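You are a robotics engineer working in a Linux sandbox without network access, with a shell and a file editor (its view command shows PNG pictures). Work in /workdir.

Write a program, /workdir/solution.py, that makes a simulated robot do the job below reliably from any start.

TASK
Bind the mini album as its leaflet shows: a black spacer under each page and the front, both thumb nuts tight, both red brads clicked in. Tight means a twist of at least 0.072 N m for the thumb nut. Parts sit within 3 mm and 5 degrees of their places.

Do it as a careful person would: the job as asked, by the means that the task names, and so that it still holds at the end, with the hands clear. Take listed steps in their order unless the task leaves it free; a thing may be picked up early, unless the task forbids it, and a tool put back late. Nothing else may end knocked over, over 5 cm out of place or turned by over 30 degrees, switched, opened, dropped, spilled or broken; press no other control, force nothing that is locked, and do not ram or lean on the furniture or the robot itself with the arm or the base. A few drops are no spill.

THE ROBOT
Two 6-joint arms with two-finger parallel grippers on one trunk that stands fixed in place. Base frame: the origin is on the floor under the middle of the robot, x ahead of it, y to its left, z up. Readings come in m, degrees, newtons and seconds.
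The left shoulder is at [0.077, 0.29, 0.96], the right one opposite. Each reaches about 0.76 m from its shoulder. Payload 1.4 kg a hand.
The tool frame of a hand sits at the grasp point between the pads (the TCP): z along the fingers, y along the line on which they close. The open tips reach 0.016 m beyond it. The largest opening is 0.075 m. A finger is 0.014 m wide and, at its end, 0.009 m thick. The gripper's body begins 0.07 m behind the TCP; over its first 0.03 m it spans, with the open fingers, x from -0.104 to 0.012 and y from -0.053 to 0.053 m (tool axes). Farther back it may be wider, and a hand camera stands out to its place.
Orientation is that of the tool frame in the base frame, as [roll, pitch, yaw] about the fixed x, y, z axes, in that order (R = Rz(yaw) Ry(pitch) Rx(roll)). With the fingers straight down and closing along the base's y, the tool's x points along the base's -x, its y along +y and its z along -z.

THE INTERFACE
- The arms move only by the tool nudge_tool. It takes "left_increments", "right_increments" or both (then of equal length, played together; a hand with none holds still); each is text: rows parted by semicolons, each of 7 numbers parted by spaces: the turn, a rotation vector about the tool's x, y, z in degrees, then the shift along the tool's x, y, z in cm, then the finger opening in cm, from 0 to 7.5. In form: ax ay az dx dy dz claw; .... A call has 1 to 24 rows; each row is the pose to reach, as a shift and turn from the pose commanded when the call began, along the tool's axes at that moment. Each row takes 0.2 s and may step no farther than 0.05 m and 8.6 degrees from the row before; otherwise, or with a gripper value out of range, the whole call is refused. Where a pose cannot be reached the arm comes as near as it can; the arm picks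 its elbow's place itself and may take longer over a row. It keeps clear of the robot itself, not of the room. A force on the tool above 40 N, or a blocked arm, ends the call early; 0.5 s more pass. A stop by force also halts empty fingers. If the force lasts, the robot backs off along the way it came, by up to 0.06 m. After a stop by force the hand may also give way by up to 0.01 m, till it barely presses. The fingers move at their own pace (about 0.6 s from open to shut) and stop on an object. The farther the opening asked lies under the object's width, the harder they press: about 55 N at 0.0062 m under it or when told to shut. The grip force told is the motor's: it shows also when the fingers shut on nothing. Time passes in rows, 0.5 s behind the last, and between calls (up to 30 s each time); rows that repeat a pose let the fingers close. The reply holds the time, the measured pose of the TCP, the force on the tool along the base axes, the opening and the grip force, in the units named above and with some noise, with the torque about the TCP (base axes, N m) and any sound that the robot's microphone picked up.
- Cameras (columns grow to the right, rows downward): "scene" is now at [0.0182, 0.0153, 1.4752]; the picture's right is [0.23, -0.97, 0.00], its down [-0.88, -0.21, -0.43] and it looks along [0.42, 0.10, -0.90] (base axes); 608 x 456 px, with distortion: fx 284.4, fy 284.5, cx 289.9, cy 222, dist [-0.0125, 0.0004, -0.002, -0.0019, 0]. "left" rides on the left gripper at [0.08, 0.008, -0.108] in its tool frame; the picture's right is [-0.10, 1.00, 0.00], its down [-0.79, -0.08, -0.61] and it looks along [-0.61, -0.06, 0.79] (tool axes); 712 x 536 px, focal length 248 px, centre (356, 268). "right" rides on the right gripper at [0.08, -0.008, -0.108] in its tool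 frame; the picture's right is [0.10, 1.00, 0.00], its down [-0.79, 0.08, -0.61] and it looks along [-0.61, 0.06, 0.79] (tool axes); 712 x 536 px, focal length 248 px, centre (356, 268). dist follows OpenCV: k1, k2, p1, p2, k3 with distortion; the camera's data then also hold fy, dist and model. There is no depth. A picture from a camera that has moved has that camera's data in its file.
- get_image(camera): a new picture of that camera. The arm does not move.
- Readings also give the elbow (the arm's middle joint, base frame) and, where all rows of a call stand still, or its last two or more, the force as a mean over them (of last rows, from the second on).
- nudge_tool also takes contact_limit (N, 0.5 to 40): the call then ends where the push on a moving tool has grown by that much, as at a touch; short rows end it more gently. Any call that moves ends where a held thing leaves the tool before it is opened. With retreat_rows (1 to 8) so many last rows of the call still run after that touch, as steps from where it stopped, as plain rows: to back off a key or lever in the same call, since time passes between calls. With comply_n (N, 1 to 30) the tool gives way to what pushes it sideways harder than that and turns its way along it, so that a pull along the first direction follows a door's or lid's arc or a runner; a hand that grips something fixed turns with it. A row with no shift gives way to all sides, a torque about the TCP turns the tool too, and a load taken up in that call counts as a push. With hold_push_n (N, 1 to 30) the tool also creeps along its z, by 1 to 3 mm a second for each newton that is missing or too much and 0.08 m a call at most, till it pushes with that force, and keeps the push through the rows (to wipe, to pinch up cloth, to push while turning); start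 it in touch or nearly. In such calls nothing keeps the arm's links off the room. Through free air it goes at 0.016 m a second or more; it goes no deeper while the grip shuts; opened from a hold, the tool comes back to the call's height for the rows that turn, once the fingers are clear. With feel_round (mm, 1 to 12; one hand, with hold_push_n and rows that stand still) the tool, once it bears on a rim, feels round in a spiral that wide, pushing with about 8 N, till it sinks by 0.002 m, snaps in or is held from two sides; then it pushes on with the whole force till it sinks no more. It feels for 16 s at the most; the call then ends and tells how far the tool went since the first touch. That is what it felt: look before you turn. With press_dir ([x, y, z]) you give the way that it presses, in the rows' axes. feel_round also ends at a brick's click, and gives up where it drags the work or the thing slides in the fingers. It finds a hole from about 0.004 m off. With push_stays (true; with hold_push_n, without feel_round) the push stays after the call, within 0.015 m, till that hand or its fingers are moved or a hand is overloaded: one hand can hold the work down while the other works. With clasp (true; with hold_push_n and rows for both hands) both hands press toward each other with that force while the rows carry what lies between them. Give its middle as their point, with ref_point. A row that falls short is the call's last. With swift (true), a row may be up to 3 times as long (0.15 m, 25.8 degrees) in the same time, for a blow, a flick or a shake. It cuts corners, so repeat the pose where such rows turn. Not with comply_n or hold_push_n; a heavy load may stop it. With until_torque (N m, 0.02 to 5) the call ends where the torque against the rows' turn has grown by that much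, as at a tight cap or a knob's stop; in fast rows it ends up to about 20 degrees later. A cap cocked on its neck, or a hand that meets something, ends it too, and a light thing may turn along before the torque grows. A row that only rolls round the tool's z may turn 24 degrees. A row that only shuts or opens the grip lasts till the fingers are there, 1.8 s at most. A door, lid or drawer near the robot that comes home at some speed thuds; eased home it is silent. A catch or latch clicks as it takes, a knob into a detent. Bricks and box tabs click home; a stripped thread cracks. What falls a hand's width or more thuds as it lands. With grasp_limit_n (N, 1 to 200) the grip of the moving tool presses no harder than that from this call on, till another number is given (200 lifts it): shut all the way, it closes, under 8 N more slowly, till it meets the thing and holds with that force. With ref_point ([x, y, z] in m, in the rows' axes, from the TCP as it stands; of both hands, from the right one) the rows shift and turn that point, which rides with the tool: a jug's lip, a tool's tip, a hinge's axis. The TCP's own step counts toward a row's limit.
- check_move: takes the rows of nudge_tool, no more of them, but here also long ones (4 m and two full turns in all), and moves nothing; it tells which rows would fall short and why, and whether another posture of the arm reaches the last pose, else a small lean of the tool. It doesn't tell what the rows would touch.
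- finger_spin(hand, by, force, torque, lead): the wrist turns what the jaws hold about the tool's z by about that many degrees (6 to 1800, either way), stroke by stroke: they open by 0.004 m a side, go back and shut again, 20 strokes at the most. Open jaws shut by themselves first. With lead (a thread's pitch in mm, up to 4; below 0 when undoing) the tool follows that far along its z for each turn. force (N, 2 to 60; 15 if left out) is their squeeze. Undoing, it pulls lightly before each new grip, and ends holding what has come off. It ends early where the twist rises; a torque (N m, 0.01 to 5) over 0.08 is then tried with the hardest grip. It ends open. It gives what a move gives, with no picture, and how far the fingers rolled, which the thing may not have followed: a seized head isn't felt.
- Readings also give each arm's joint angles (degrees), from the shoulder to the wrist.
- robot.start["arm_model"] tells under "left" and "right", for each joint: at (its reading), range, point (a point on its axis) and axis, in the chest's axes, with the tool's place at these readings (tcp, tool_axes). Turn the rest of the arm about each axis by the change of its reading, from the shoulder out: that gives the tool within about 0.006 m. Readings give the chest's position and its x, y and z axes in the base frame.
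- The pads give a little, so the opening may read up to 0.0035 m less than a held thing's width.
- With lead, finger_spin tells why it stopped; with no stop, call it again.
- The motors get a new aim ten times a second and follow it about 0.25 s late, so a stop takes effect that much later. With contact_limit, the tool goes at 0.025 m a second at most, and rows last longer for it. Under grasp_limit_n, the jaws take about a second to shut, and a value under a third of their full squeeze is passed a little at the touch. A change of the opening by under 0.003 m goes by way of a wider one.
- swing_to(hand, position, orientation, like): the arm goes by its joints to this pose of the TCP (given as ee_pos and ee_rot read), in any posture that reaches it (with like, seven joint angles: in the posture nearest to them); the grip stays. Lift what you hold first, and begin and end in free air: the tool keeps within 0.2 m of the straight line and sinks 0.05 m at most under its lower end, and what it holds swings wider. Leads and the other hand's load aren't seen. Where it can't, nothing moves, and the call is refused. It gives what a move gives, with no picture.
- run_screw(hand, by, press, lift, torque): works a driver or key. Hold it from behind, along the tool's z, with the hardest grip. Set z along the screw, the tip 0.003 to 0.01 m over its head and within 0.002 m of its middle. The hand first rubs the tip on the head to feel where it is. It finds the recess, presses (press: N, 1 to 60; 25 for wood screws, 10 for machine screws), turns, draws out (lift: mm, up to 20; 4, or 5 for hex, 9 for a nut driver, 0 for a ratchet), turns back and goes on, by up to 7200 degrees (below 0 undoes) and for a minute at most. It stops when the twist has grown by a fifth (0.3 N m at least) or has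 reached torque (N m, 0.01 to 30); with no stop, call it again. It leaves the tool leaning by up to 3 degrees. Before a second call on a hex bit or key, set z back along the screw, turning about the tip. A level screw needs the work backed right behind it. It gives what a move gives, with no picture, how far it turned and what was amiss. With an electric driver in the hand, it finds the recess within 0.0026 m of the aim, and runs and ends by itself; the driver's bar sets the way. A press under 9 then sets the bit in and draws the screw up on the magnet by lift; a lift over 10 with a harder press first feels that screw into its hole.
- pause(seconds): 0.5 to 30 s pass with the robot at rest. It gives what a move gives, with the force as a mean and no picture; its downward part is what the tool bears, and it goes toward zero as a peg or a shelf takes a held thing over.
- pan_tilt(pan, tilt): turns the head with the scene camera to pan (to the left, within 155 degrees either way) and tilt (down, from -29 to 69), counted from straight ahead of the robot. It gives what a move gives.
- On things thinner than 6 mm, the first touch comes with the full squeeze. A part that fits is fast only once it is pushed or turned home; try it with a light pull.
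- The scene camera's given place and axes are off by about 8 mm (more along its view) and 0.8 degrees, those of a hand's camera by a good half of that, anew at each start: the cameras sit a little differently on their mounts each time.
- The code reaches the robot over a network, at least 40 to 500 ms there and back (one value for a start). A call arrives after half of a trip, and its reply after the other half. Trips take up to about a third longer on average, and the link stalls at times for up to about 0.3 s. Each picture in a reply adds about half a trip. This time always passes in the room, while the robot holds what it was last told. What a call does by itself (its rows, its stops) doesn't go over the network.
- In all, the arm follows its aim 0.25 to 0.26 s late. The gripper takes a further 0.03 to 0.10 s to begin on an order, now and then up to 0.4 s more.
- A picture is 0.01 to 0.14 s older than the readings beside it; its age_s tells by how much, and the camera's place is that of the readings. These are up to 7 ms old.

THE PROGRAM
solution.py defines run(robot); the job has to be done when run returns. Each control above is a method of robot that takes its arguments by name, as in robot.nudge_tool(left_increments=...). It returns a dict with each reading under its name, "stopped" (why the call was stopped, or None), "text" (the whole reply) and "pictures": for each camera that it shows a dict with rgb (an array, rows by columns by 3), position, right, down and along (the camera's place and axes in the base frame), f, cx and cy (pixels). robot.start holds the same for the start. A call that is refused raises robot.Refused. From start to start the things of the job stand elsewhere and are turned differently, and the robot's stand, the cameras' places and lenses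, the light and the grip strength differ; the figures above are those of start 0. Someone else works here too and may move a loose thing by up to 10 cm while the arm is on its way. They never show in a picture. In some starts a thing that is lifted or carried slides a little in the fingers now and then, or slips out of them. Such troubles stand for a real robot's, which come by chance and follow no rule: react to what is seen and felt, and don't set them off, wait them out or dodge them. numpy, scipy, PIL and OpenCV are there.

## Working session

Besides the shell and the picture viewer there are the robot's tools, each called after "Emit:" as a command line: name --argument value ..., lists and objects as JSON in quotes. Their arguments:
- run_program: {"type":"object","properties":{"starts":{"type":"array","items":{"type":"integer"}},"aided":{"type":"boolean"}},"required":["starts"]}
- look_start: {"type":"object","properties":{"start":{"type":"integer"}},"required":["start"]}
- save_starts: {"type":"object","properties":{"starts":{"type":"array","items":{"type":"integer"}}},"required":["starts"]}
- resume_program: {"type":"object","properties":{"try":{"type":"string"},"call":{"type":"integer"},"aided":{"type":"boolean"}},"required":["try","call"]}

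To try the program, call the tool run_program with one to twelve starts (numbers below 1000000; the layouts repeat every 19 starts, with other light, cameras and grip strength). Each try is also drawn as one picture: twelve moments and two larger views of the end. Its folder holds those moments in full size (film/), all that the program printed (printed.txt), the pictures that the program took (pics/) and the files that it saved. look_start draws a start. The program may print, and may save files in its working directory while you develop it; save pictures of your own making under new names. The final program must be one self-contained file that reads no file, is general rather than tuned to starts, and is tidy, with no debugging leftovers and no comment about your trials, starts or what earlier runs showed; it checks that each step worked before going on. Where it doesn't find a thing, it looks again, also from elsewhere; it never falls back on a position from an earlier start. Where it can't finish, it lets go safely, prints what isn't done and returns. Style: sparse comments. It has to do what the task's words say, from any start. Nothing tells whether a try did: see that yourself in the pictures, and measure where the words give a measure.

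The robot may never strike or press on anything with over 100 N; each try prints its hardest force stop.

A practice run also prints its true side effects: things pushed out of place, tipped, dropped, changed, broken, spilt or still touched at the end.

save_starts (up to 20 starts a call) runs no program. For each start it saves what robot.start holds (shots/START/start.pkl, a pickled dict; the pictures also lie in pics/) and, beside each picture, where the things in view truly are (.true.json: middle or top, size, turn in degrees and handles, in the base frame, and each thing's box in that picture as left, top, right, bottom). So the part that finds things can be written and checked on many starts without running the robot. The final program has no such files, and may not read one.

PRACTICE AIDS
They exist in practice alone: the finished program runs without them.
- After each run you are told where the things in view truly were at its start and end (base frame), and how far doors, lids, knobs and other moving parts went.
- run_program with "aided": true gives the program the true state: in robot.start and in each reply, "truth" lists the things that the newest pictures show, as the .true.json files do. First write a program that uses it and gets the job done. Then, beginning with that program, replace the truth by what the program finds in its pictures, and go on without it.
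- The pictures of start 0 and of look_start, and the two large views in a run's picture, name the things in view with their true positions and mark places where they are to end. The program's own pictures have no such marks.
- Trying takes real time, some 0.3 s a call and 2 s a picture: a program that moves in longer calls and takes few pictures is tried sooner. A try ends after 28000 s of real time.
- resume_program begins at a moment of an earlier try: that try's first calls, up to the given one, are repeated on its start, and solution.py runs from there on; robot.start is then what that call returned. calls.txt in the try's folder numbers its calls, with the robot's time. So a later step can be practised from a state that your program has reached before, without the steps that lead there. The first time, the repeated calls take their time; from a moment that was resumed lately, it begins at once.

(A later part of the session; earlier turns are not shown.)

Emit:
run_program --starts '[125,144,163,182,201,220,132,140,133]' --aided true

```text
start 125: the program ran to its end; ended at 448 s after 210 calls; force stops 0; side effects: none; picture: runs/030_start125/film.png
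truly, at the start (base frame, m): spacer strip middle [0.419, 0.136, 0.76], turned 44.0 degrees; album page middle [0.252, 0.111, 0.761], turned -153.0 degrees; spacer strip middle [0.451, 0.102, 0.76], turned 44.0 degrees; album page middle [0.595, -0.194, 0.761], turned 43.0 degrees; spacer strip middle [0.484, 0.068, 0.76], turned 44.0 degrees; album page middle [0.534, -0.128, 0.761], turned 43.0 degrees; spacer strip middle [0.516, 0.034, 0.76], turned 44.0 degrees; album page middle [0.21, 0.191, 0.761], turned -153.0 degrees; spacer strip middle [0.548, 0.0, 0.76], turned 44.0 degrees; album front middle [0.332, 0.254, 0.759], turned -50.0 degrees; thumb nut middle [0.618, -0.07, 0.752], turned -150.0 degrees; berry brad middle [0.698, -0.014, 0.757], turned -128.0 degrees; thumb nut middle [0.622, 0.015, 0.752], turned -125.0 degrees; berry brad middle [0.737, -0.045, 0.757], turned -128.0 degrees; album back middle [0.377, -0.026, 0.778], turned -45.0 degrees; page rest middle [0.231, 0.151, 0.751], turned -63.0 degrees
truly, at the end (base frame, m): spacer strip middle [0.419, 0.136, 0.76], turned 44.0 degrees; album page middle [0.376, -0.027, 0.767], turned -45.0 degrees; spacer strip middle [0.451, 0.102, 0.76], turned 44.0 degrees; album page middle [0.595, -0.194, 0.761], turned 43.0 degrees; spacer strip middle [0.484, 0.068, 0.76], turned 44.0 degrees; album page middle [0.534, -0.128, 0.761], turned 43.0 degrees; spacer strip middle [0.392, -0.011, 0.768], turned -45.0 degrees; album page middle [0.376, -0.026, 0.773], turned -45.0 degrees; spacer strip middle [0.391, -0.011, 0.762], turned -45.0 degrees; album front middle [0.332, 0.254, 0.759], turned -50.0 degrees; thumb nut middle [0.618, -0.07, 0.752], turned -150.0 degrees; berry brad middle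 [0.334, -0.002, 0.78], turned -99.0 degrees; thumb nut middle [0.622, 0.015, 0.752], turned -125.0 degrees; berry brad middle [0.403, -0.069, 0.78], turned -124.0 degrees; red gift box right lid wing middle [0.205, 0.432, 0.746], turned to 0.0 degrees (shut 90.0, open 0.0); cover rest middle [0.332, 0.254, 0.751], turned 40.0 degrees
truly, parts that move: red gift box right lid wing turns from 90 (shut) to 0 (open) degrees: 0 at the start, 0 to 0 on the way, 0 at the end; red gift box right inner wall turns from 90 (shut) to 0 (open) degrees: 0 at the start, 0 to 0 on the way, 0 at the end
The album is bound.

start 144: the program ran to its end; ended at 415 s after 219 calls; force stops 0; side effects: none; picture: runs/030_start144/film.png
truly, at the start (base frame, m): spacer strip middle [0.419, 0.136, 0.76], turned 44.0 degrees; album page middle [0.252, 0.111, 0.761], turned -153.0 degrees; spacer strip middle [0.451, 0.102, 0.76], turned 44.0 degrees; album page middle [0.595, -0.194, 0.761], turned 43.0 degrees; spacer strip middle [0.484, 0.068, 0.76], turned 44.0 degrees; album page middle [0.534, -0.128, 0.761], turned 43.0 degrees; spacer strip middle [0.516, 0.034, 0.76], turned 44.0 degrees; album page middle [0.21, 0.191, 0.761], turned -153.0 degrees; spacer strip middle [0.548, 0.0, 0.76], turned 44.0 degrees; album front middle [0.332, 0.254, 0.759], turned -50.0 degrees; thumb nut middle [0.618, -0.07, 0.752], turned -150.0 degrees; berry brad middle [0.698, -0.014, 0.757], turned -128.0 degrees; thumb nut middle [0.621, 0.015, 0.752], turned -125.0 degrees; berry brad middle [0.737, -0.045, 0.757], turned -128.0 degrees; cover rest middle [0.332, 0.254, 0.751], turned 40.0 degrees; album back middle [0.377, -0.026, 0.778], turned -45.0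 degrees
truly, at the end (base frame, m): spacer strip middle [0.419, 0.136, 0.76], turned 44.0 degrees; album page middle [0.376, -0.026, 0.767], turned -45.0 degrees; spacer strip middle [0.451, 0.102, 0.76], turned 44.0 degrees; album page middle [0.595, -0.194, 0.761], turned 43.0 degrees; spacer strip middle [0.484, 0.068, 0.76], turned 44.0 degrees; album page middle [0.534, -0.128, 0.761], turned 43.0 degrees; spacer strip middle [0.391, -0.012, 0.768], turned -45.0 degrees; album page middle [0.376, -0.027, 0.773], turned -45.0 degrees; spacer strip middle [0.391, -0.012, 0.762], turned -45.0 degrees; album front middle [0.332, 0.254, 0.759], turned -50.0 degrees; thumb nut middle [0.618, -0.07, 0.752], turned -150.0 degrees; berry brad middle [0.333, -0.002, 0.78], turned -99.0 degrees; thumb nut middle [0.621, 0.015, 0.752], turned -125.0 degrees; berry brad middle [0.402, -0.069, 0.78], turned -121.0 degrees; red gift box right lid wing middle [0.205, 0.432, 0.746], turned to 0.0 degrees (shut 90.0, open 0.0); cover rest middle [0.332, 0.254, 0.751], turned 40.0 degrees
truly, parts that move: red gift box right lid wing turns from 90 (shut) to 0 (open) degrees: 0 at the start, 0 to 0 on the way, 0 at the end; red gift box right inner wall turns from 90 (shut) to 0 (open) degrees: 0 at the start, 0 to 0 on the way, 0 at the end
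The album is bound.

start 163: the program ran to its end; ended at 406 s after 206 calls; force stops 0; side effects: none; picture: runs/030_start163/film.png
truly, at the start (base frame, m): spacer strip middle [0.419, 0.136, 0.76], turned 44.0 degrees; album page middle [0.252, 0.111, 0.761], turned -153.0 degrees; spacer strip middle [0.451, 0.102, 0.76], turned 44.0 degrees; album page middle [0.595, -0.194, 0.761], turned 43.0 degrees; spacer strip middle [0.484, 0.068, 0.76], turned 44.0 degrees; album page middle [0.534, -0.128, 0.761], turned 43.0 degrees; spacer strip middle [0.516, 0.034, 0.76], turned 44.0 degrees; album page middle [0.21, 0.191, 0.761], turned -153.0 degrees; spacer strip middle [0.548, 0.0, 0.76], turned 44.0 degrees; album front middle [0.332, 0.254, 0.759], turned -50.0 degrees; thumb nut middle [0.618, -0.07, 0.752], turned -150.0 degrees; berry brad middle [0.698, -0.014, 0.757], turned -128.0 degrees; thumb nut middle [0.621, 0.015, 0.752], turned -125.0 degrees; berry brad middle [0.737, -0.045, 0.757], turned -128.0 degrees; album back middle [0.377, -0.026, 0.778], turned -45.0 degrees; page rest middle [0.231, 0.151, 0.751], turned -63.0 degrees
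truly, at the end (base frame, m): spacer strip middle [0.419, 0.136, 0.76], turned 44.0 degrees; album page middle [0.376, -0.027, 0.767], turned -45.0 degrees; spacer strip middle [0.451, 0.102, 0.76], turned 44.0 degrees; album page middle [0.595, -0.194, 0.761], turned 43.0 degrees; spacer strip middle [0.484, 0.068, 0.76], turned 44.0 degrees; album page middle [0.534, -0.128, 0.761], turned 43.0 degrees; spacer strip middle [0.39, -0.011, 0.768], turned -45.0 degrees; album page middle [0.376, -0.027, 0.773], turned -45.0 degrees; spacer strip middle [0.391, -0.012, 0.762], turned -45.0 degrees; album front middle [0.332, 0.254, 0.759], turned -50.0 degrees; thumb nut middle [0.618, -0.07, 0.752], turned -150.0 degrees; berry brad middle [0.335, 0.0, 0.78], turned -99.0 degrees; thumb nut middle [0.621, 0.015, 0.752], turned -125.0 degrees; berry brad middle [0.402, -0.069, 0.78], turned -126.0 degrees; red gift box right lid wing middle [0.205, 0.432, 0.746], turned to 0.0 degrees (shut 90.0, open 0.0); red gift box right back ear middle [0.158, 0.37, 0.746], turned to 0.0 degrees (shut 90.0, open 0.0)
truly, parts that move: red gift box right lid wing turns from 90 (shut) to 0 (open) degrees: 0 at the start, 0 to 0 on the way, 0 at the end; red gift box right inner wall turns from 90 (shut) to 0 (open) degrees: 0 at the start, 0 to 0 on the way, 0 at the end; red gift box right back ear turns from 90 (shut) to 0 (open) degrees: 0 at the start, 0 to 0 on the way, 0 at the end
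The album is bound.

start 182: the program ran to its end; ended at 345 s after 195 calls; force stops 0; side effects: album brad2 on the floor; picture: runs/030_start182/film.png
truly, at the start (base frame, m): spacer strip middle [0.419, 0.136, 0.76], turned 44.0 degrees; album page middle [0.252, 0.111, 0.761], turned -153.0 degrees; spacer strip middle [0.451, 0.102, 0.76], turned 44.0 degrees; album page middle [0.595, -0.194, 0.761], turned 43.0 degrees; spacer strip middle [0.484, 0.068, 0.76], turned 44.0 degrees; album page middle [0.534, -0.128, 0.761], turned 43.0 degrees; spacer strip middle [0.516, 0.034, 0.76], turned 44.0 degrees; album page middle [0.21, 0.191, 0.761], turned -153.0 degrees; spacer strip middle [0.548, 0.0, 0.76], turned 44.0 degrees; album front middle [0.332, 0.254, 0.759], turned -50.0 degrees; thumb nut middle [0.618, -0.07, 0.752], turned -150.0 degrees; berry brad middle [0.698, -0.014, 0.757], turned -128.0 degrees; thumb nut middle [0.621, 0.015, 0.752], turned -125.0 degrees; berry brad middle [0.737, -0.045, 0.757], turned -128.0 degrees; cover rest middle [0.332, 0.254, 0.751], turned 40.0 degrees; page rest middle [0.231, 0.151, 0.751], turned -63.0 degrees
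truly, at the end (base frame, m): spacer strip middle [0.419, 0.136, 0.76], turned 44.0 degrees; album page middle [0.376, -0.026, 0.767], turned -45.0 degrees; spacer strip middle [0.451, 0.102, 0.76], turned 44.0 degrees; album page middle [0.595, -0.194, 0.761], turned 43.0 degrees; spacer strip middle [0.484, 0.068, 0.76], turned 44.0 degrees; album page middle [0.534, -0.128, 0.761], turned 43.0 degrees; spacer strip middle [0.391, -0.011, 0.768], turned -45.0 degrees; album page middle [0.376, -0.026, 0.773], turned -45.0 degrees; spacer strip middle [0.391, -0.011, 0.762], turned -45.0 degrees; album front middle [0.332, 0.254, 0.759], turned -50.0 degrees; thumb nut middle [0.618, -0.07, 0.752], turned -150.0 degrees; berry brad middle [0.332, -0.001, 0.78], turned -99.0 degrees; thumb nut middle [0.621, 0.015, 0.752], turned -125.0 degrees; berry brad middle [0.283, -0.178, 0.008], turned 4.0 degrees; red gift box right lid wing middle [0.205, 0.432, 0.746], turned to 0.0 degrees (shut 90.0, open 0.0); red gift box right back ear middle [0.158, 0.37, 0.746], turned to 0.0 degrees (shut 90.0, open 0.0)
truly, parts that move: red gift box right lid wing turns from 90 (shut) to 0 (open) degrees: 0 at the start, 0 to 0 on the way, 0 at the end; red gift box right inner wall turns from 90 (shut) to 0 (open) degrees: 0 at the start, 0 to 0 on the way, 0 at the end; red gift box right back ear turns from 90 (shut) to 0 (open) degrees: 0 at the start, 0 to 0 on the way, 0 at the end
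The album is bound.

start 201: the program ran to its end; ended at 388 s after 211 calls; force stops 0; side effects: none; picture: runs/030_start201/film.png
truly, at the start (base frame, m): spacer strip middle [0.419, 0.136, 0.76], turned 44.0 degrees; album page middle [0.252, 0.111, 0.761], turned -153.0 degrees; spacer strip middle [0.451, 0.102, 0.76], turned 44.0 degrees; album page middle [0.595, -0.194, 0.761], turned 43.0 degrees; spacer strip middle [0.484, 0.068, 0.76], turned 44.0 degrees; album page middle [0.534, -0.128, 0.761], turned 43.0 degrees; spacer strip middle [0.516, 0.034, 0.76], turned 44.0 degrees; album page middle [0.21, 0.191, 0.761], turned -153.0 degrees; spacer strip middle [0.548, 0.0, 0.76], turned 44.0 degrees; album front middle [0.332, 0.254, 0.759], turned -50.0 degrees; thumb nut middle [0.618, -0.07, 0.752], turned -150.0 degrees; berry brad middle [0.698, -0.014, 0.757], turned -128.0 degrees; thumb nut middle [0.621, 0.015, 0.752], turned -125.0 degrees; berry brad middle [0.737, -0.045, 0.757], turned -128.0 degrees; page rest middle [0.231, 0.151, 0.751], turned -63.0 degrees; cover rest middle [0.332, 0.254, 0.751], turned 40.0 degrees
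truly, at the end (base frame, m): spacer strip middle [0.419, 0.136, 0.76], turned 44.0 degrees; album page middle [0.376, -0.026, 0.767], turned -45.0 degrees; spacer strip middle [0.451, 0.102, 0.76], turned 44.0 degrees; album page middle [0.595, -0.194, 0.761], turned 43.0 degrees; spacer strip middle [0.484, 0.068, 0.76], turned 44.0 degrees; album page middle [0.534, -0.128, 0.761], turned 43.0 degrees; spacer strip middle [0.391, -0.011, 0.768], turned -45.0 degrees; album page middle [0.377, -0.026, 0.773], turned -44.0 degrees; spacer strip middle [0.391, -0.012, 0.762], turned -45.0 degrees; album front middle [0.332, 0.254, 0.759], turned -50.0 degrees; thumb nut middle [0.618, -0.07, 0.752], turned -150.0 degrees; berry brad middle [0.334, -0.003, 0.78], turned -99.0 degrees; thumb nut middle [0.621, 0.015, 0.752], turned -125.0 degrees; berry brad middle [0.401, -0.069, 0.78], turned -125.0 degrees; red gift box right lid wing middle [0.205, 0.432, 0.746], turned to 0.0 degrees (shut 90.0, open 0.0); red gift box right back ear middle [0.158, 0.37, 0.746], turned to 0.0 degrees (shut 90.0, open 0.0)
truly, parts that move: red gift box right lid wing turns from 90 (shut) to 0 (open) degrees: 0 at the start, 0 to 0 on the way, 0 at the end; red gift box right inner wall turns from 90 (shut) to 0 (open) degrees: 0 at the start, 0 to 0 on the way, 0 at the end; red gift box right back ear turns from 90 (shut) to 0 (open) degrees: 0 at the start, 0 to 0 on the way, 0 at the end
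The album is bound.

start 220: the program ran to its end; ended at 405 s after 197 calls; force stops 0; side effects: none; picture: runs/030_start220/film.png
truly, at the start (base frame, m): spacer strip middle [0.419, 0.136, 0.76], turned 44.0 degrees; album page middle [0.252, 0.111, 0.761], turned -153.0 degrees; spacer strip middle [0.451, 0.102, 0.76], turned 44.0 degrees; album page middle [0.595, -0.194, 0.761], turned 43.0 degrees; spacer strip middle [0.484, 0.068, 0.76], turned 44.0 degrees; album page middle [0.534, -0.128, 0.761], turned 43.0 degrees; spacer strip middle [0.516, 0.034, 0.76], turned 44.0 degrees; album page middle [0.21, 0.191, 0.761], turned -153.0 degrees; spacer strip middle [0.548, 0.0, 0.76], turned 44.0 degrees; album front middle [0.332, 0.254, 0.759], turned -50.0 degrees; thumb nut middle [0.618, -0.07, 0.752], turned -150.0 degrees; berry brad middle [0.698, -0.014, 0.757], turned -128.0 degrees; thumb nut middle [0.621, 0.015, 0.752], turned -125.0 degrees; berry brad middle [0.737, -0.045, 0.757], turned -128.0 degrees; album back middle [0.377, -0.026, 0.778], turned -45.0 degrees; page rest middle [0.231, 0.151, 0.751], turned -63.0 degrees
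truly, at the end (base frame, m): spacer strip middle [0.419, 0.136, 0.76], turned 44.0 degrees; album page middle [0.377, -0.026, 0.767], turned -45.0 degrees; spacer strip middle [0.451, 0.102, 0.76], turned 44.0 degrees; album page middle [0.595, -0.194, 0.761], turned 43.0 degrees; spacer strip middle [0.484, 0.068, 0.76], turned 44.0 degrees; album page middle [0.534, -0.128, 0.761], turned 43.0 degrees; spacer strip middle [0.392, -0.011, 0.768], turned -45.0 degrees; album page middle [0.377, -0.026, 0.773], turned -45.0 degrees; spacer strip middle [0.392, -0.011, 0.762], turned -45.0 degrees; album front middle [0.332, 0.254, 0.759], turned -50.0 degrees; thumb nut middle [0.618, -0.07, 0.752], turned -150.0 degrees; berry brad middle [0.332, -0.001, 0.78], turned -99.0 degrees; thumb nut middle [0.621, 0.015, 0.752], turned -125.0 degrees; berry brad middle [0.404, -0.074, 0.778], turned -139.0 degrees; red gift box right lid wing middle [0.205, 0.432, 0.746], turned to 0.0 degrees (shut 90.0, open 0.0); cover rest middle [0.332, 0.254, 0.751], turned 40.0 degrees
truly, parts that move: red gift box right lid wing turns from 90 (shut) to 0 (open) degrees: 0 at the start, 0 to 0 on the way, 0 at the end; red gift box right back ear turns from 90 (shut) to 0 (open) degrees: 0 at the start, 0 to 0 on the way, 0 at the end; red gift box right inner wall turns from 90 (shut) to 0 (open) degrees: 0 at the start, 0 to 0 on the way, 0 at the end
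The album is bound.

start 132: the program ran to its end; ended at 434 s after 215 calls; force stops 0; side effects: none; picture: runs/030_start132/film.png
truly, at the start (base frame, m): spacer strip middle [0.416, 0.146, 0.76], turned 45.0 degrees; album page middle [0.276, 0.138, 0.761], turned -129.0 degrees; spacer strip middle [0.45, 0.113, 0.76], turned 45.0 degrees; album page middle [0.602, -0.198, 0.761], turned 45.0 degrees; spacer strip middle [0.483, 0.08, 0.76], turned 45.0 degrees; album page middle [0.539, -0.134, 0.761], turned 45.0 degrees; spacer strip middle [0.516, 0.047, 0.76], turned 45.0 degrees; album page middle [0.206, 0.195, 0.761], turned -129.0 degrees; spacer strip middle [0.549, 0.013, 0.76], turned 45.0 degrees; album front middle [0.361, 0.24, 0.759], turned -53.0 degrees; thumb nut middle [0.574, -0.035, 0.752], turned -139.0 degrees; berry brad middle [0.675, -0.018, 0.757], turned -109.0 degrees; thumb nut middle [0.625, -0.064, 0.752], turned -159.0 degrees; berry brad middle [0.722, -0.034, 0.757], turned -109.0 degrees; cover rest middle [0.361, 0.24, 0.751], turned 37.0 degrees; album back middle [0.377, -0.026, 0.778], turned -45.0 degrees
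truly, at the end (base frame, m): spacer strip middle [0.417, 0.146, 0.76], turned 45.0 degrees; album page middle [0.377, -0.027, 0.767], turned -44.0 degrees; spacer strip middle [0.45, 0.113, 0.76], turned 45.0 degrees; album page middle [0.602, -0.198, 0.761], turned 45.0 degrees; spacer strip middle [0.483, 0.08, 0.76], turned 45.0 degrees; album page middle [0.539, -0.134, 0.761], turned 45.0 degrees; spacer strip middle [0.392, -0.013, 0.768], turned -45.0 degrees; album page middle [0.377, -0.027, 0.773], turned -45.0 degrees; spacer strip middle [0.391, -0.012, 0.762], turned -45.0 degrees; album front middle [0.361, 0.24, 0.759], turned -53.0 degrees; thumb nut middle [0.574, -0.035, 0.752], turned -139.0 degrees; berry brad middle [0.334, -0.004, 0.78], turned -80.0 degrees; thumb nut middle [0.625, -0.064, 0.752], turned -159.0 degrees; berry brad middle [0.404, -0.068, 0.78], turned -107.0 degrees; red gift box right lid wing middle [0.205, 0.432, 0.746], turned to 0.0 degrees (shut 90.0, open 0.0); red gift box lid middle [0.14, 0.493, 0.746], turned to -0.0 degrees (shut 90.0, open 0.0)
truly, parts that move: red gift box right lid wing turns from 90 (shut) to 0 (open) degrees: 0 at the start, 0 to 0 on the way, 0 at the end; red gift box lid turns from 90 (shut) to 0 (open) degrees: -0 at the start, -0 to -0 on the way, -0 at the end; red gift box right back ear turns from 90 (shut) to 0 (open) degrees: 0 at the start, 0 to 0 on the way, 0 at the end; red gift box right inner wall turns from 90 (shut) to 0 (open) degrees: 0 at the start, 0 to 0 on the way, 0 at the end
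The album is bound.

start 140: the program ran to its end; ended at 375 s after 207 calls; force stops 0; side effects: none; picture: runs/030_start140/film.png
truly, at the start (base frame, m): spacer strip middle [0.422, 0.133, 0.76], turned 48.0 degrees; album page middle [0.257, 0.102, 0.761], turned -153.0 degrees; spacer strip middle [0.458, 0.102, 0.76], turned 48.0 degrees; album page middle [0.579, -0.232, 0.761], turned 46.0 degrees; spacer strip middle [0.493, 0.071, 0.76], turned 48.0 degrees; album page middle [0.514, -0.169, 0.761], turned 46.0 degrees; spacer strip middle [0.528, 0.04, 0.76], turned 48.0 degrees; album page middle [0.217, 0.183, 0.761], turned -153.0 degrees; spacer strip middle [0.563, 0.008, 0.76], turned 48.0 degrees; album front middle [0.339, 0.239, 0.759], turned -36.0 degrees; thumb nut middle [0.486, -0.093, 0.752], turned -125.0 degrees; thumb nut middle [0.608, -0.128, 0.752], turned -150.0 degrees; page rest middle [0.237, 0.142, 0.751], turned -63.0 degrees; cover rest middle [0.339, 0.239, 0.751], turned 54.0 degrees; album back middle [0.377, -0.026, 0.778], turned -45.0 degrees; red gift box right inner wall middle [0.145, 0.279, 0.746], turned to 0.0 degrees (shut 90.0, open 0.0)
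truly, at the end (base frame, m): spacer strip middle [0.422, 0.133, 0.76], turned 48.0 degrees; album page middle [0.377, -0.026, 0.767], turned -45.0 degrees; spacer strip middle [0.458, 0.102, 0.76], turned 48.0 degrees; album page middle [0.579, -0.232, 0.761], turned 46.0 degrees; spacer strip middle [0.493, 0.071, 0.76], turned 48.0 degrees; album page middle [0.514, -0.169, 0.761], turned 46.0 degrees; spacer strip middle [0.392, -0.011, 0.768], turned -45.0 degrees; album page middle [0.377, -0.026, 0.773], turned -44.0 degrees; spacer strip middle [0.392, -0.011, 0.762], turned -45.0 degrees; album front middle [0.339, 0.239, 0.759], turned -36.0 degrees; thumb nut middle [0.486, -0.093, 0.752], turned -125.0 degrees; berry brad middle [0.334, -0.001, 0.78], turned -84.0 degrees; thumb nut middle [0.608, -0.128, 0.752], turned -150.0 degrees; berry brad middle [0.402, -0.07, 0.78], turned -114.0 degrees; red gift box right lid wing middle [0.205, 0.432, 0.746], turned to 0.0 degrees (shut 90.0, open 0.0); red gift box right inner wall middle [0.145, 0.279, 0.746], turned to 0.0 degrees (shut 90.0, open 0.0)
truly, parts that move: red gift box right inner wall turns from 90 (shut) to 0 (open) degrees: 0 at the start, 0 to 0 on the way, 0 at the end; red gift box right lid wing turns from 90 (shut) to 0 (open) degrees: 0 at the start, 0 to 0 on the way, 0 at the end; red gift box right back ear turns from 90 (shut) to 0 (open) degrees: 0 at the start, 0 to 0 on the way, 0 at the end; red gift box right wall top turns from 90 (shut) to 0 (open) degrees: -0 at the start, -0 to -0 on the way, -0 at the end; red gift box lid turns from 90 (shut) to 0 (open) degrees: -0 at the start, -0 to -0 on the way, -0 at the end; red gift box tuck flap turns from 90 (shut) to 0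 (open) degrees: -0 at the start, -0 to -0 on the way, -0 at the end
The album is bound.

start 133: the program ran to its end; ended at 342 s after 185 calls; force stops 0; side effects: none; picture: runs/030_start133/film.png
truly, at the start (base frame, m): spacer strip middle [0.412, 0.16, 0.76], turned 38.0 degrees; album page middle [0.259, 0.115, 0.761], turned -143.0 degrees; spacer strip middle [0.441, 0.123, 0.76], turned 38.0 degrees; album page middle [0.59, -0.182, 0.761], turned 58.0 degrees; spacer strip middle [0.47, 0.086, 0.76], turned 38.0 degrees; album page middle [0.514, -0.134, 0.761], turned 58.0 degrees; spacer strip middle [0.498, 0.049, 0.76], turned 38.0 degrees; album page middle [0.206, 0.188, 0.761], turned -143.0 degrees; spacer strip middle [0.527, 0.012, 0.76], turned 38.0 degrees; album front middle [0.328, 0.275, 0.759], turned -45.0 degrees; thumb nut middle [0.578, -0.046, 0.752], turned -148.0 degrees; berry brad middle [0.624, -0.01, 0.757], turned -148.0 degrees; thumb nut middle [0.683, -0.138, 0.752], turned -134.0 degrees; berry brad middle [0.65, -0.052, 0.757], turned -148.0 degrees; page rest middle [0.233, 0.152, 0.751], turned -53.0 degrees; album back middle [0.377, -0.026, 0.778], turned -45.0 degrees
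truly, at the end (base frame, m): spacer strip middle [0.412, 0.16, 0.76], turned 38.0 degrees; album page middle [0.376, -0.026, 0.767], turned -45.0 degrees; spacer strip middle [0.441, 0.123, 0.76], turned 38.0 degrees; album page middle [0.59, -0.182, 0.761], turned 58.0 degrees; spacer strip middle [0.47, 0.086, 0.76], turned 38.0 degrees; album page middle [0.514, -0.134, 0.761], turned 58.0 degrees; spacer strip middle [0.39, -0.011, 0.768], turned -45.0 degrees; album page middle [0.377, -0.026, 0.773], turned -45.0 degrees; spacer strip middle [0.391, -0.012, 0.762], turned -45.0 degrees; album front middle [0.328, 0.275, 0.759], turned -45.0 degrees; thumb nut middle [0.578, -0.046, 0.752], turned -148.0 degrees; berry brad middle [0.332, -0.003, 0.78], turned -148.0 degrees; thumb nut middle [0.683, -0.138, 0.752], turned -134.0 degrees; berry brad middle [0.401, -0.07, 0.78], turned -179.0 degrees; red gift box right lid wing middle [0.205, 0.432, 0.746], turned to 0.0 degrees (shut 90.0, open 0.0); cover rest middle [0.328, 0.275, 0.751], turned 45.0 degrees
truly, parts that move: red gift box right lid wing turns from 90 (shut) to 0 (open) degrees: 0 at the start, 0 to 0 on the way, 0 at the end
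The album is bound.
```

```bash
cd /workdir && ls && cat build.sh && ls runs | tail -15 && wc -l src/*.py && cat tr.sh
```

```text
P.pkl
__pycache__
an1.py
an10.py
an100.py
an101.py
an102.py
an103.py
an104.py
an105.py
an106.py
an11.py
an12.py
an13.py
an14.py
an15.py
an16.py
an17.py
an18.py
an19.py
an2.py
an20.py
an21.py
an22.py
an23.py
an24.py
an25.py
an3.py
an30.npz
an30.py
an31.py
an32.py
an33.py
an34.py
an35.py
an36.py
an37.py
an38.py
an39.py
an4.py
an40.py
an41.py
an42.py
an43.py
an44.py
an45.py
an46.py
an47.py
an48.py
an49.py
an5.py
an50.py
an51.py
an52.py
an53.py
an54.py
an55.py
an56.py
an57.py
an58.py
an59.py
an6.py
an60.py
an61.py
an62.py
an63.py
an64.py
an65.py
an66.py
an67.py
an68.py
an69.py
an7.py
an70.py
an8.py
an80.py
an81.py
an82.py
an83.py
an9.py
an90.py
an91.py
an92.py
an93.py
bench.py
bt.sh
build.sh
cal.pkl
cases.pkl
cases2.pkl
dims.py
dr.sh
dv.sh
ed.py
final_v10.py
kin.py
lib.py
lint.py
mont.py
nt.sh
ov.py
p1.py
p10.py
p11.py
p12.py
p13.py
p14.py
p15.py
p16.py
p17.py
p18.py
p2.py
p3.py
p4.py
p5.py
p6.py
p7.py
p8.py
p9.py
pics
r65.pkl
replay.py
res.sh
runs
scenes.py
shots
solution.py
src
src_v1
src_v10
src_v11a
src_v11b
src_v11c
src_v2
src_v3
src_v4
src_v5
src_v6
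src_v7
src_v8
src_v9
st.sh
start0
tr.sh
v
x1.py
x2.py
x3.py
x4.py
x5.py
x6.py
x7.py
x8.py
xs.py
#!/bin/bash
# build.sh dev|final
cd /workdir
if [ "$1" = final ]; then cat src/[a-y]_*.py > solution.py; else cat src/[a-z]_*.py $2 > solution.py; fi
python3 -m py_compile solution.py && wc -l solution.py
028_start126
028_start127
028_start128
028_start129
029_start125
029_start126
030_start125
030_start132
030_start133
030_start140
030_start144
030_start163
030_start182
030_start201
030_start220
    95 src/a_geom.py
   435 src/b_vision.py
   313 src/c_motion.py
   722 src/d_task.py
   377 src/e_knobs.py
   182 src/z_debug.py
  2124 total
#!/bin/bash
# tr.sh RUN from to [cols]
awk -v a=$2 -v b=$3 '$1+0>=a && $1+0<=b' /workdir/runs/$1/trace.txt | grep -v "learn\|walnut" | sed 's/  */ /g; s/\[ /[/g; s/ \]/]/g' | cut -c1-${4:-150}
```

```bash
cd /workdir && ls runs/030_start182 && tail -30 runs/030_start182/printed.txt | cut -c1-220 && tail -40 runs/030_start182/trace.txt | cut -c1-260
```

```text
calls.txt
film
film.png
log.pkl
o001.jpg
o006.jpg
o007.jpg
o012.jpg
o013.jpg
o014.jpg
o015.jpg
o016.jpg
o017.jpg
o018.jpg
o019.jpg
o020.jpg
o021.jpg
o022.jpg
o023.jpg
o024.jpg
o025.jpg
o026.jpg
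o027.jpg
o028.jpg
o029.jpg
o030.jpg
o031.jpg
o032.jpg
o033.jpg
o034.jpg
o035.jpg
o036.jpg
o037.jpg
o038.jpg
o039.jpg
o040.jpg
o041.jpg
o042.jpg
o043.jpg
o044.jpg
o045.jpg
o046.jpg
o047.jpg
o048.jpg
o049.jpg
o050.jpg
o051.jpg
o052.jpg
o053.jpg
o054.jpg
o055.jpg
o056.jpg
o057.jpg
o058.jpg
o059.jpg
o060.jpg
pics
printed.txt
solution.py
trace.txt
The album is bound.
  315  go -> [327. -16. 839.] x1 off [0.91 1.98 3.43] [ 0.47 -0.18  0.17] F [0.7, 2.2, 0.2] w 24.5
  315  plan -> brad w14 cost 33 right grip [-9. -3. 17.] tilt 52
  319  go -> [702. -68. 841.] x1 off [-1.71  0.54 -2.51] [-0.14  0.33  0.12] F [-6.0, -3.0, 0.2] w 32.4
  320  go -> [702. -68. 830.] x1 off [-0.22  0.24 -0.22] [-0.04  0.04 -0.08] F [2.2, 1.1, 1.4] w 32.4
  320  TRUE brad [-49.5 -14.1  20. ] y-99 t0
  320    lock [0.45 0.31 1.22] 0.81
  320    o056 pine 0.94 265 [-0.01 -0.12 -0.11 -0.06 -0.08  0.01] (8 fits)
  320    o056 red 1.0 36 [-0.26 -0.22 -1.82  0.01  0.    0.  ] (3 fits)
  320  sight_knob -> True [714.6 -64.4 768.4] yaw 0.0 lean 0.0 sd [1.26 0.58 0.61]
  322  go -> [706. -68. 803.] x1 off [ 1.6  -0.59  2.37] [-0.08 -0.19 -0.04] F [-1.8, -0.5, 1.2] w 32.4
  322  TRUE brad [-49.5 -14.1  20. ] y-99 t0
  322    lock [-0.27  0.61 -0.05] 0.81
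  322    o057 red 1.0 36 [-0.15  0.11 -2.1   0.01  0.   -0.  ] (3 fits)
  322  sight_knob -> True [714.  -64.2 768.6] yaw 0.0 lean 0.0 sd [1.1  0.52 0.42]
  324  go -> [705. -67. 792.] x2 off [-0.08  0.63  0.5 ] [-0.   -0.05  0.32] F [-0.5, -0.1, 0.0] w 32.4
  324  TRUE brad [-49.5 -14.1  20. ] y-99 t0
  324    lock [-0.11  0.79  1.26] 0.77
  324    o058 red 1.0 35 [ 0.12 -0.26 -2.94  0.01  0.    0.  ] (3 fits)
  324  sight_knob -> True [712.8 -64.  769.5] yaw 0.0 lean 0.0 sd [1.01 0.49 0.32]
  328  go -> [704. -67. 786.] x3 off [-0.69 -0.23 -0.97] [-0.29  0.37 -0.02] F [-6.7, -2.7, 1.0] w 32.4
  328  TRUE brad [-49.5 -14.1  20. ] y-99 t0
  328    lock [-0.04 -0.08 -0.66] 0.7
  328    o059 red 1.0 34 [ 0.01  0.26 -3.84 -0.    0.    0.  ] (3 fits)
  328  sight_knob -> True [712.2 -64.3 769.3] yaw 0.0 lean 0.0 sd [0.96 0.46 0.28]
  329  grip -> w 13.0 f 49.8
  331  go -> [704. -67. 798.] x1 off [-0.18  1.    1.46] [-0.12 -0.04 -0.06] F [0.4, -0.2, -1.0] w 13.0
  332  go -> [704. -66. 841.] x1 off [-0.74  0.62  0.44] [ 0.25 -0.33  0.26] F [11.4, 3.6, -1.5] w 12.9
  335  go -> [395. -81. 841.] x1 off [ 0.65 -0.67 -0.23] [-0.21  0.1  -0.24] F [-0.7, -2.3, -0.1] w 12.9
  336  go -> [395. -81. 816.] x1 off [-1.2  -0.74 -2.5 ] [ 0.1   0.18 -0.14] F [-2.0, -0.8, 3.3] w 12.8
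  336  TRUE brad [-49.5 -14.1  20. ] y-99 t0 | brad [ 48.1 -12.7  27. ] y-127 t2 | back [-0.  0. 18.] y-45 t0
  336    lock [0.  0.  1.5] 0.68
  336    o060 red 0.89 19 [-0.    0.01 -0.6  -0.01 -0.01 -0.  ] 
  336    o060 walnut 0.91 813 [ 1.35 -0.42 -0.72  0.04  0.08 -0.57] (7 fits)
  336  learn [ 1.35 -0.42 -0.72  0.04  0.08 -0.57] -> [-0.05  0.01  0.01  0.09 -0.08 -0.23]
  336  check -> [-1.76 -0.71 12.34] rz 803.5
  338  grip -> w 23.2 f 0.1
  340  TEXT heard: thud, thud
  340  go -> [393. -79. 839.] x1 off [1.01 1.03 2.78] [ 0.21 -0.11  0.02] F [1.0, -0.6, -1.5] w 23.2
  341  go -> [394. -78. 883.] x1 off [-0.04 -0.01  0.19] [0.02 0.05 0.05] F [-0.2, -0.4, -1.4] w 23.2
  345  go -> [ 251. -377. 1011.] x1 off [-1.14  1.03  1.11] [-0.34 -0.76  0.08] F [-2.1, 1.0, -0.7] w 23.2
```

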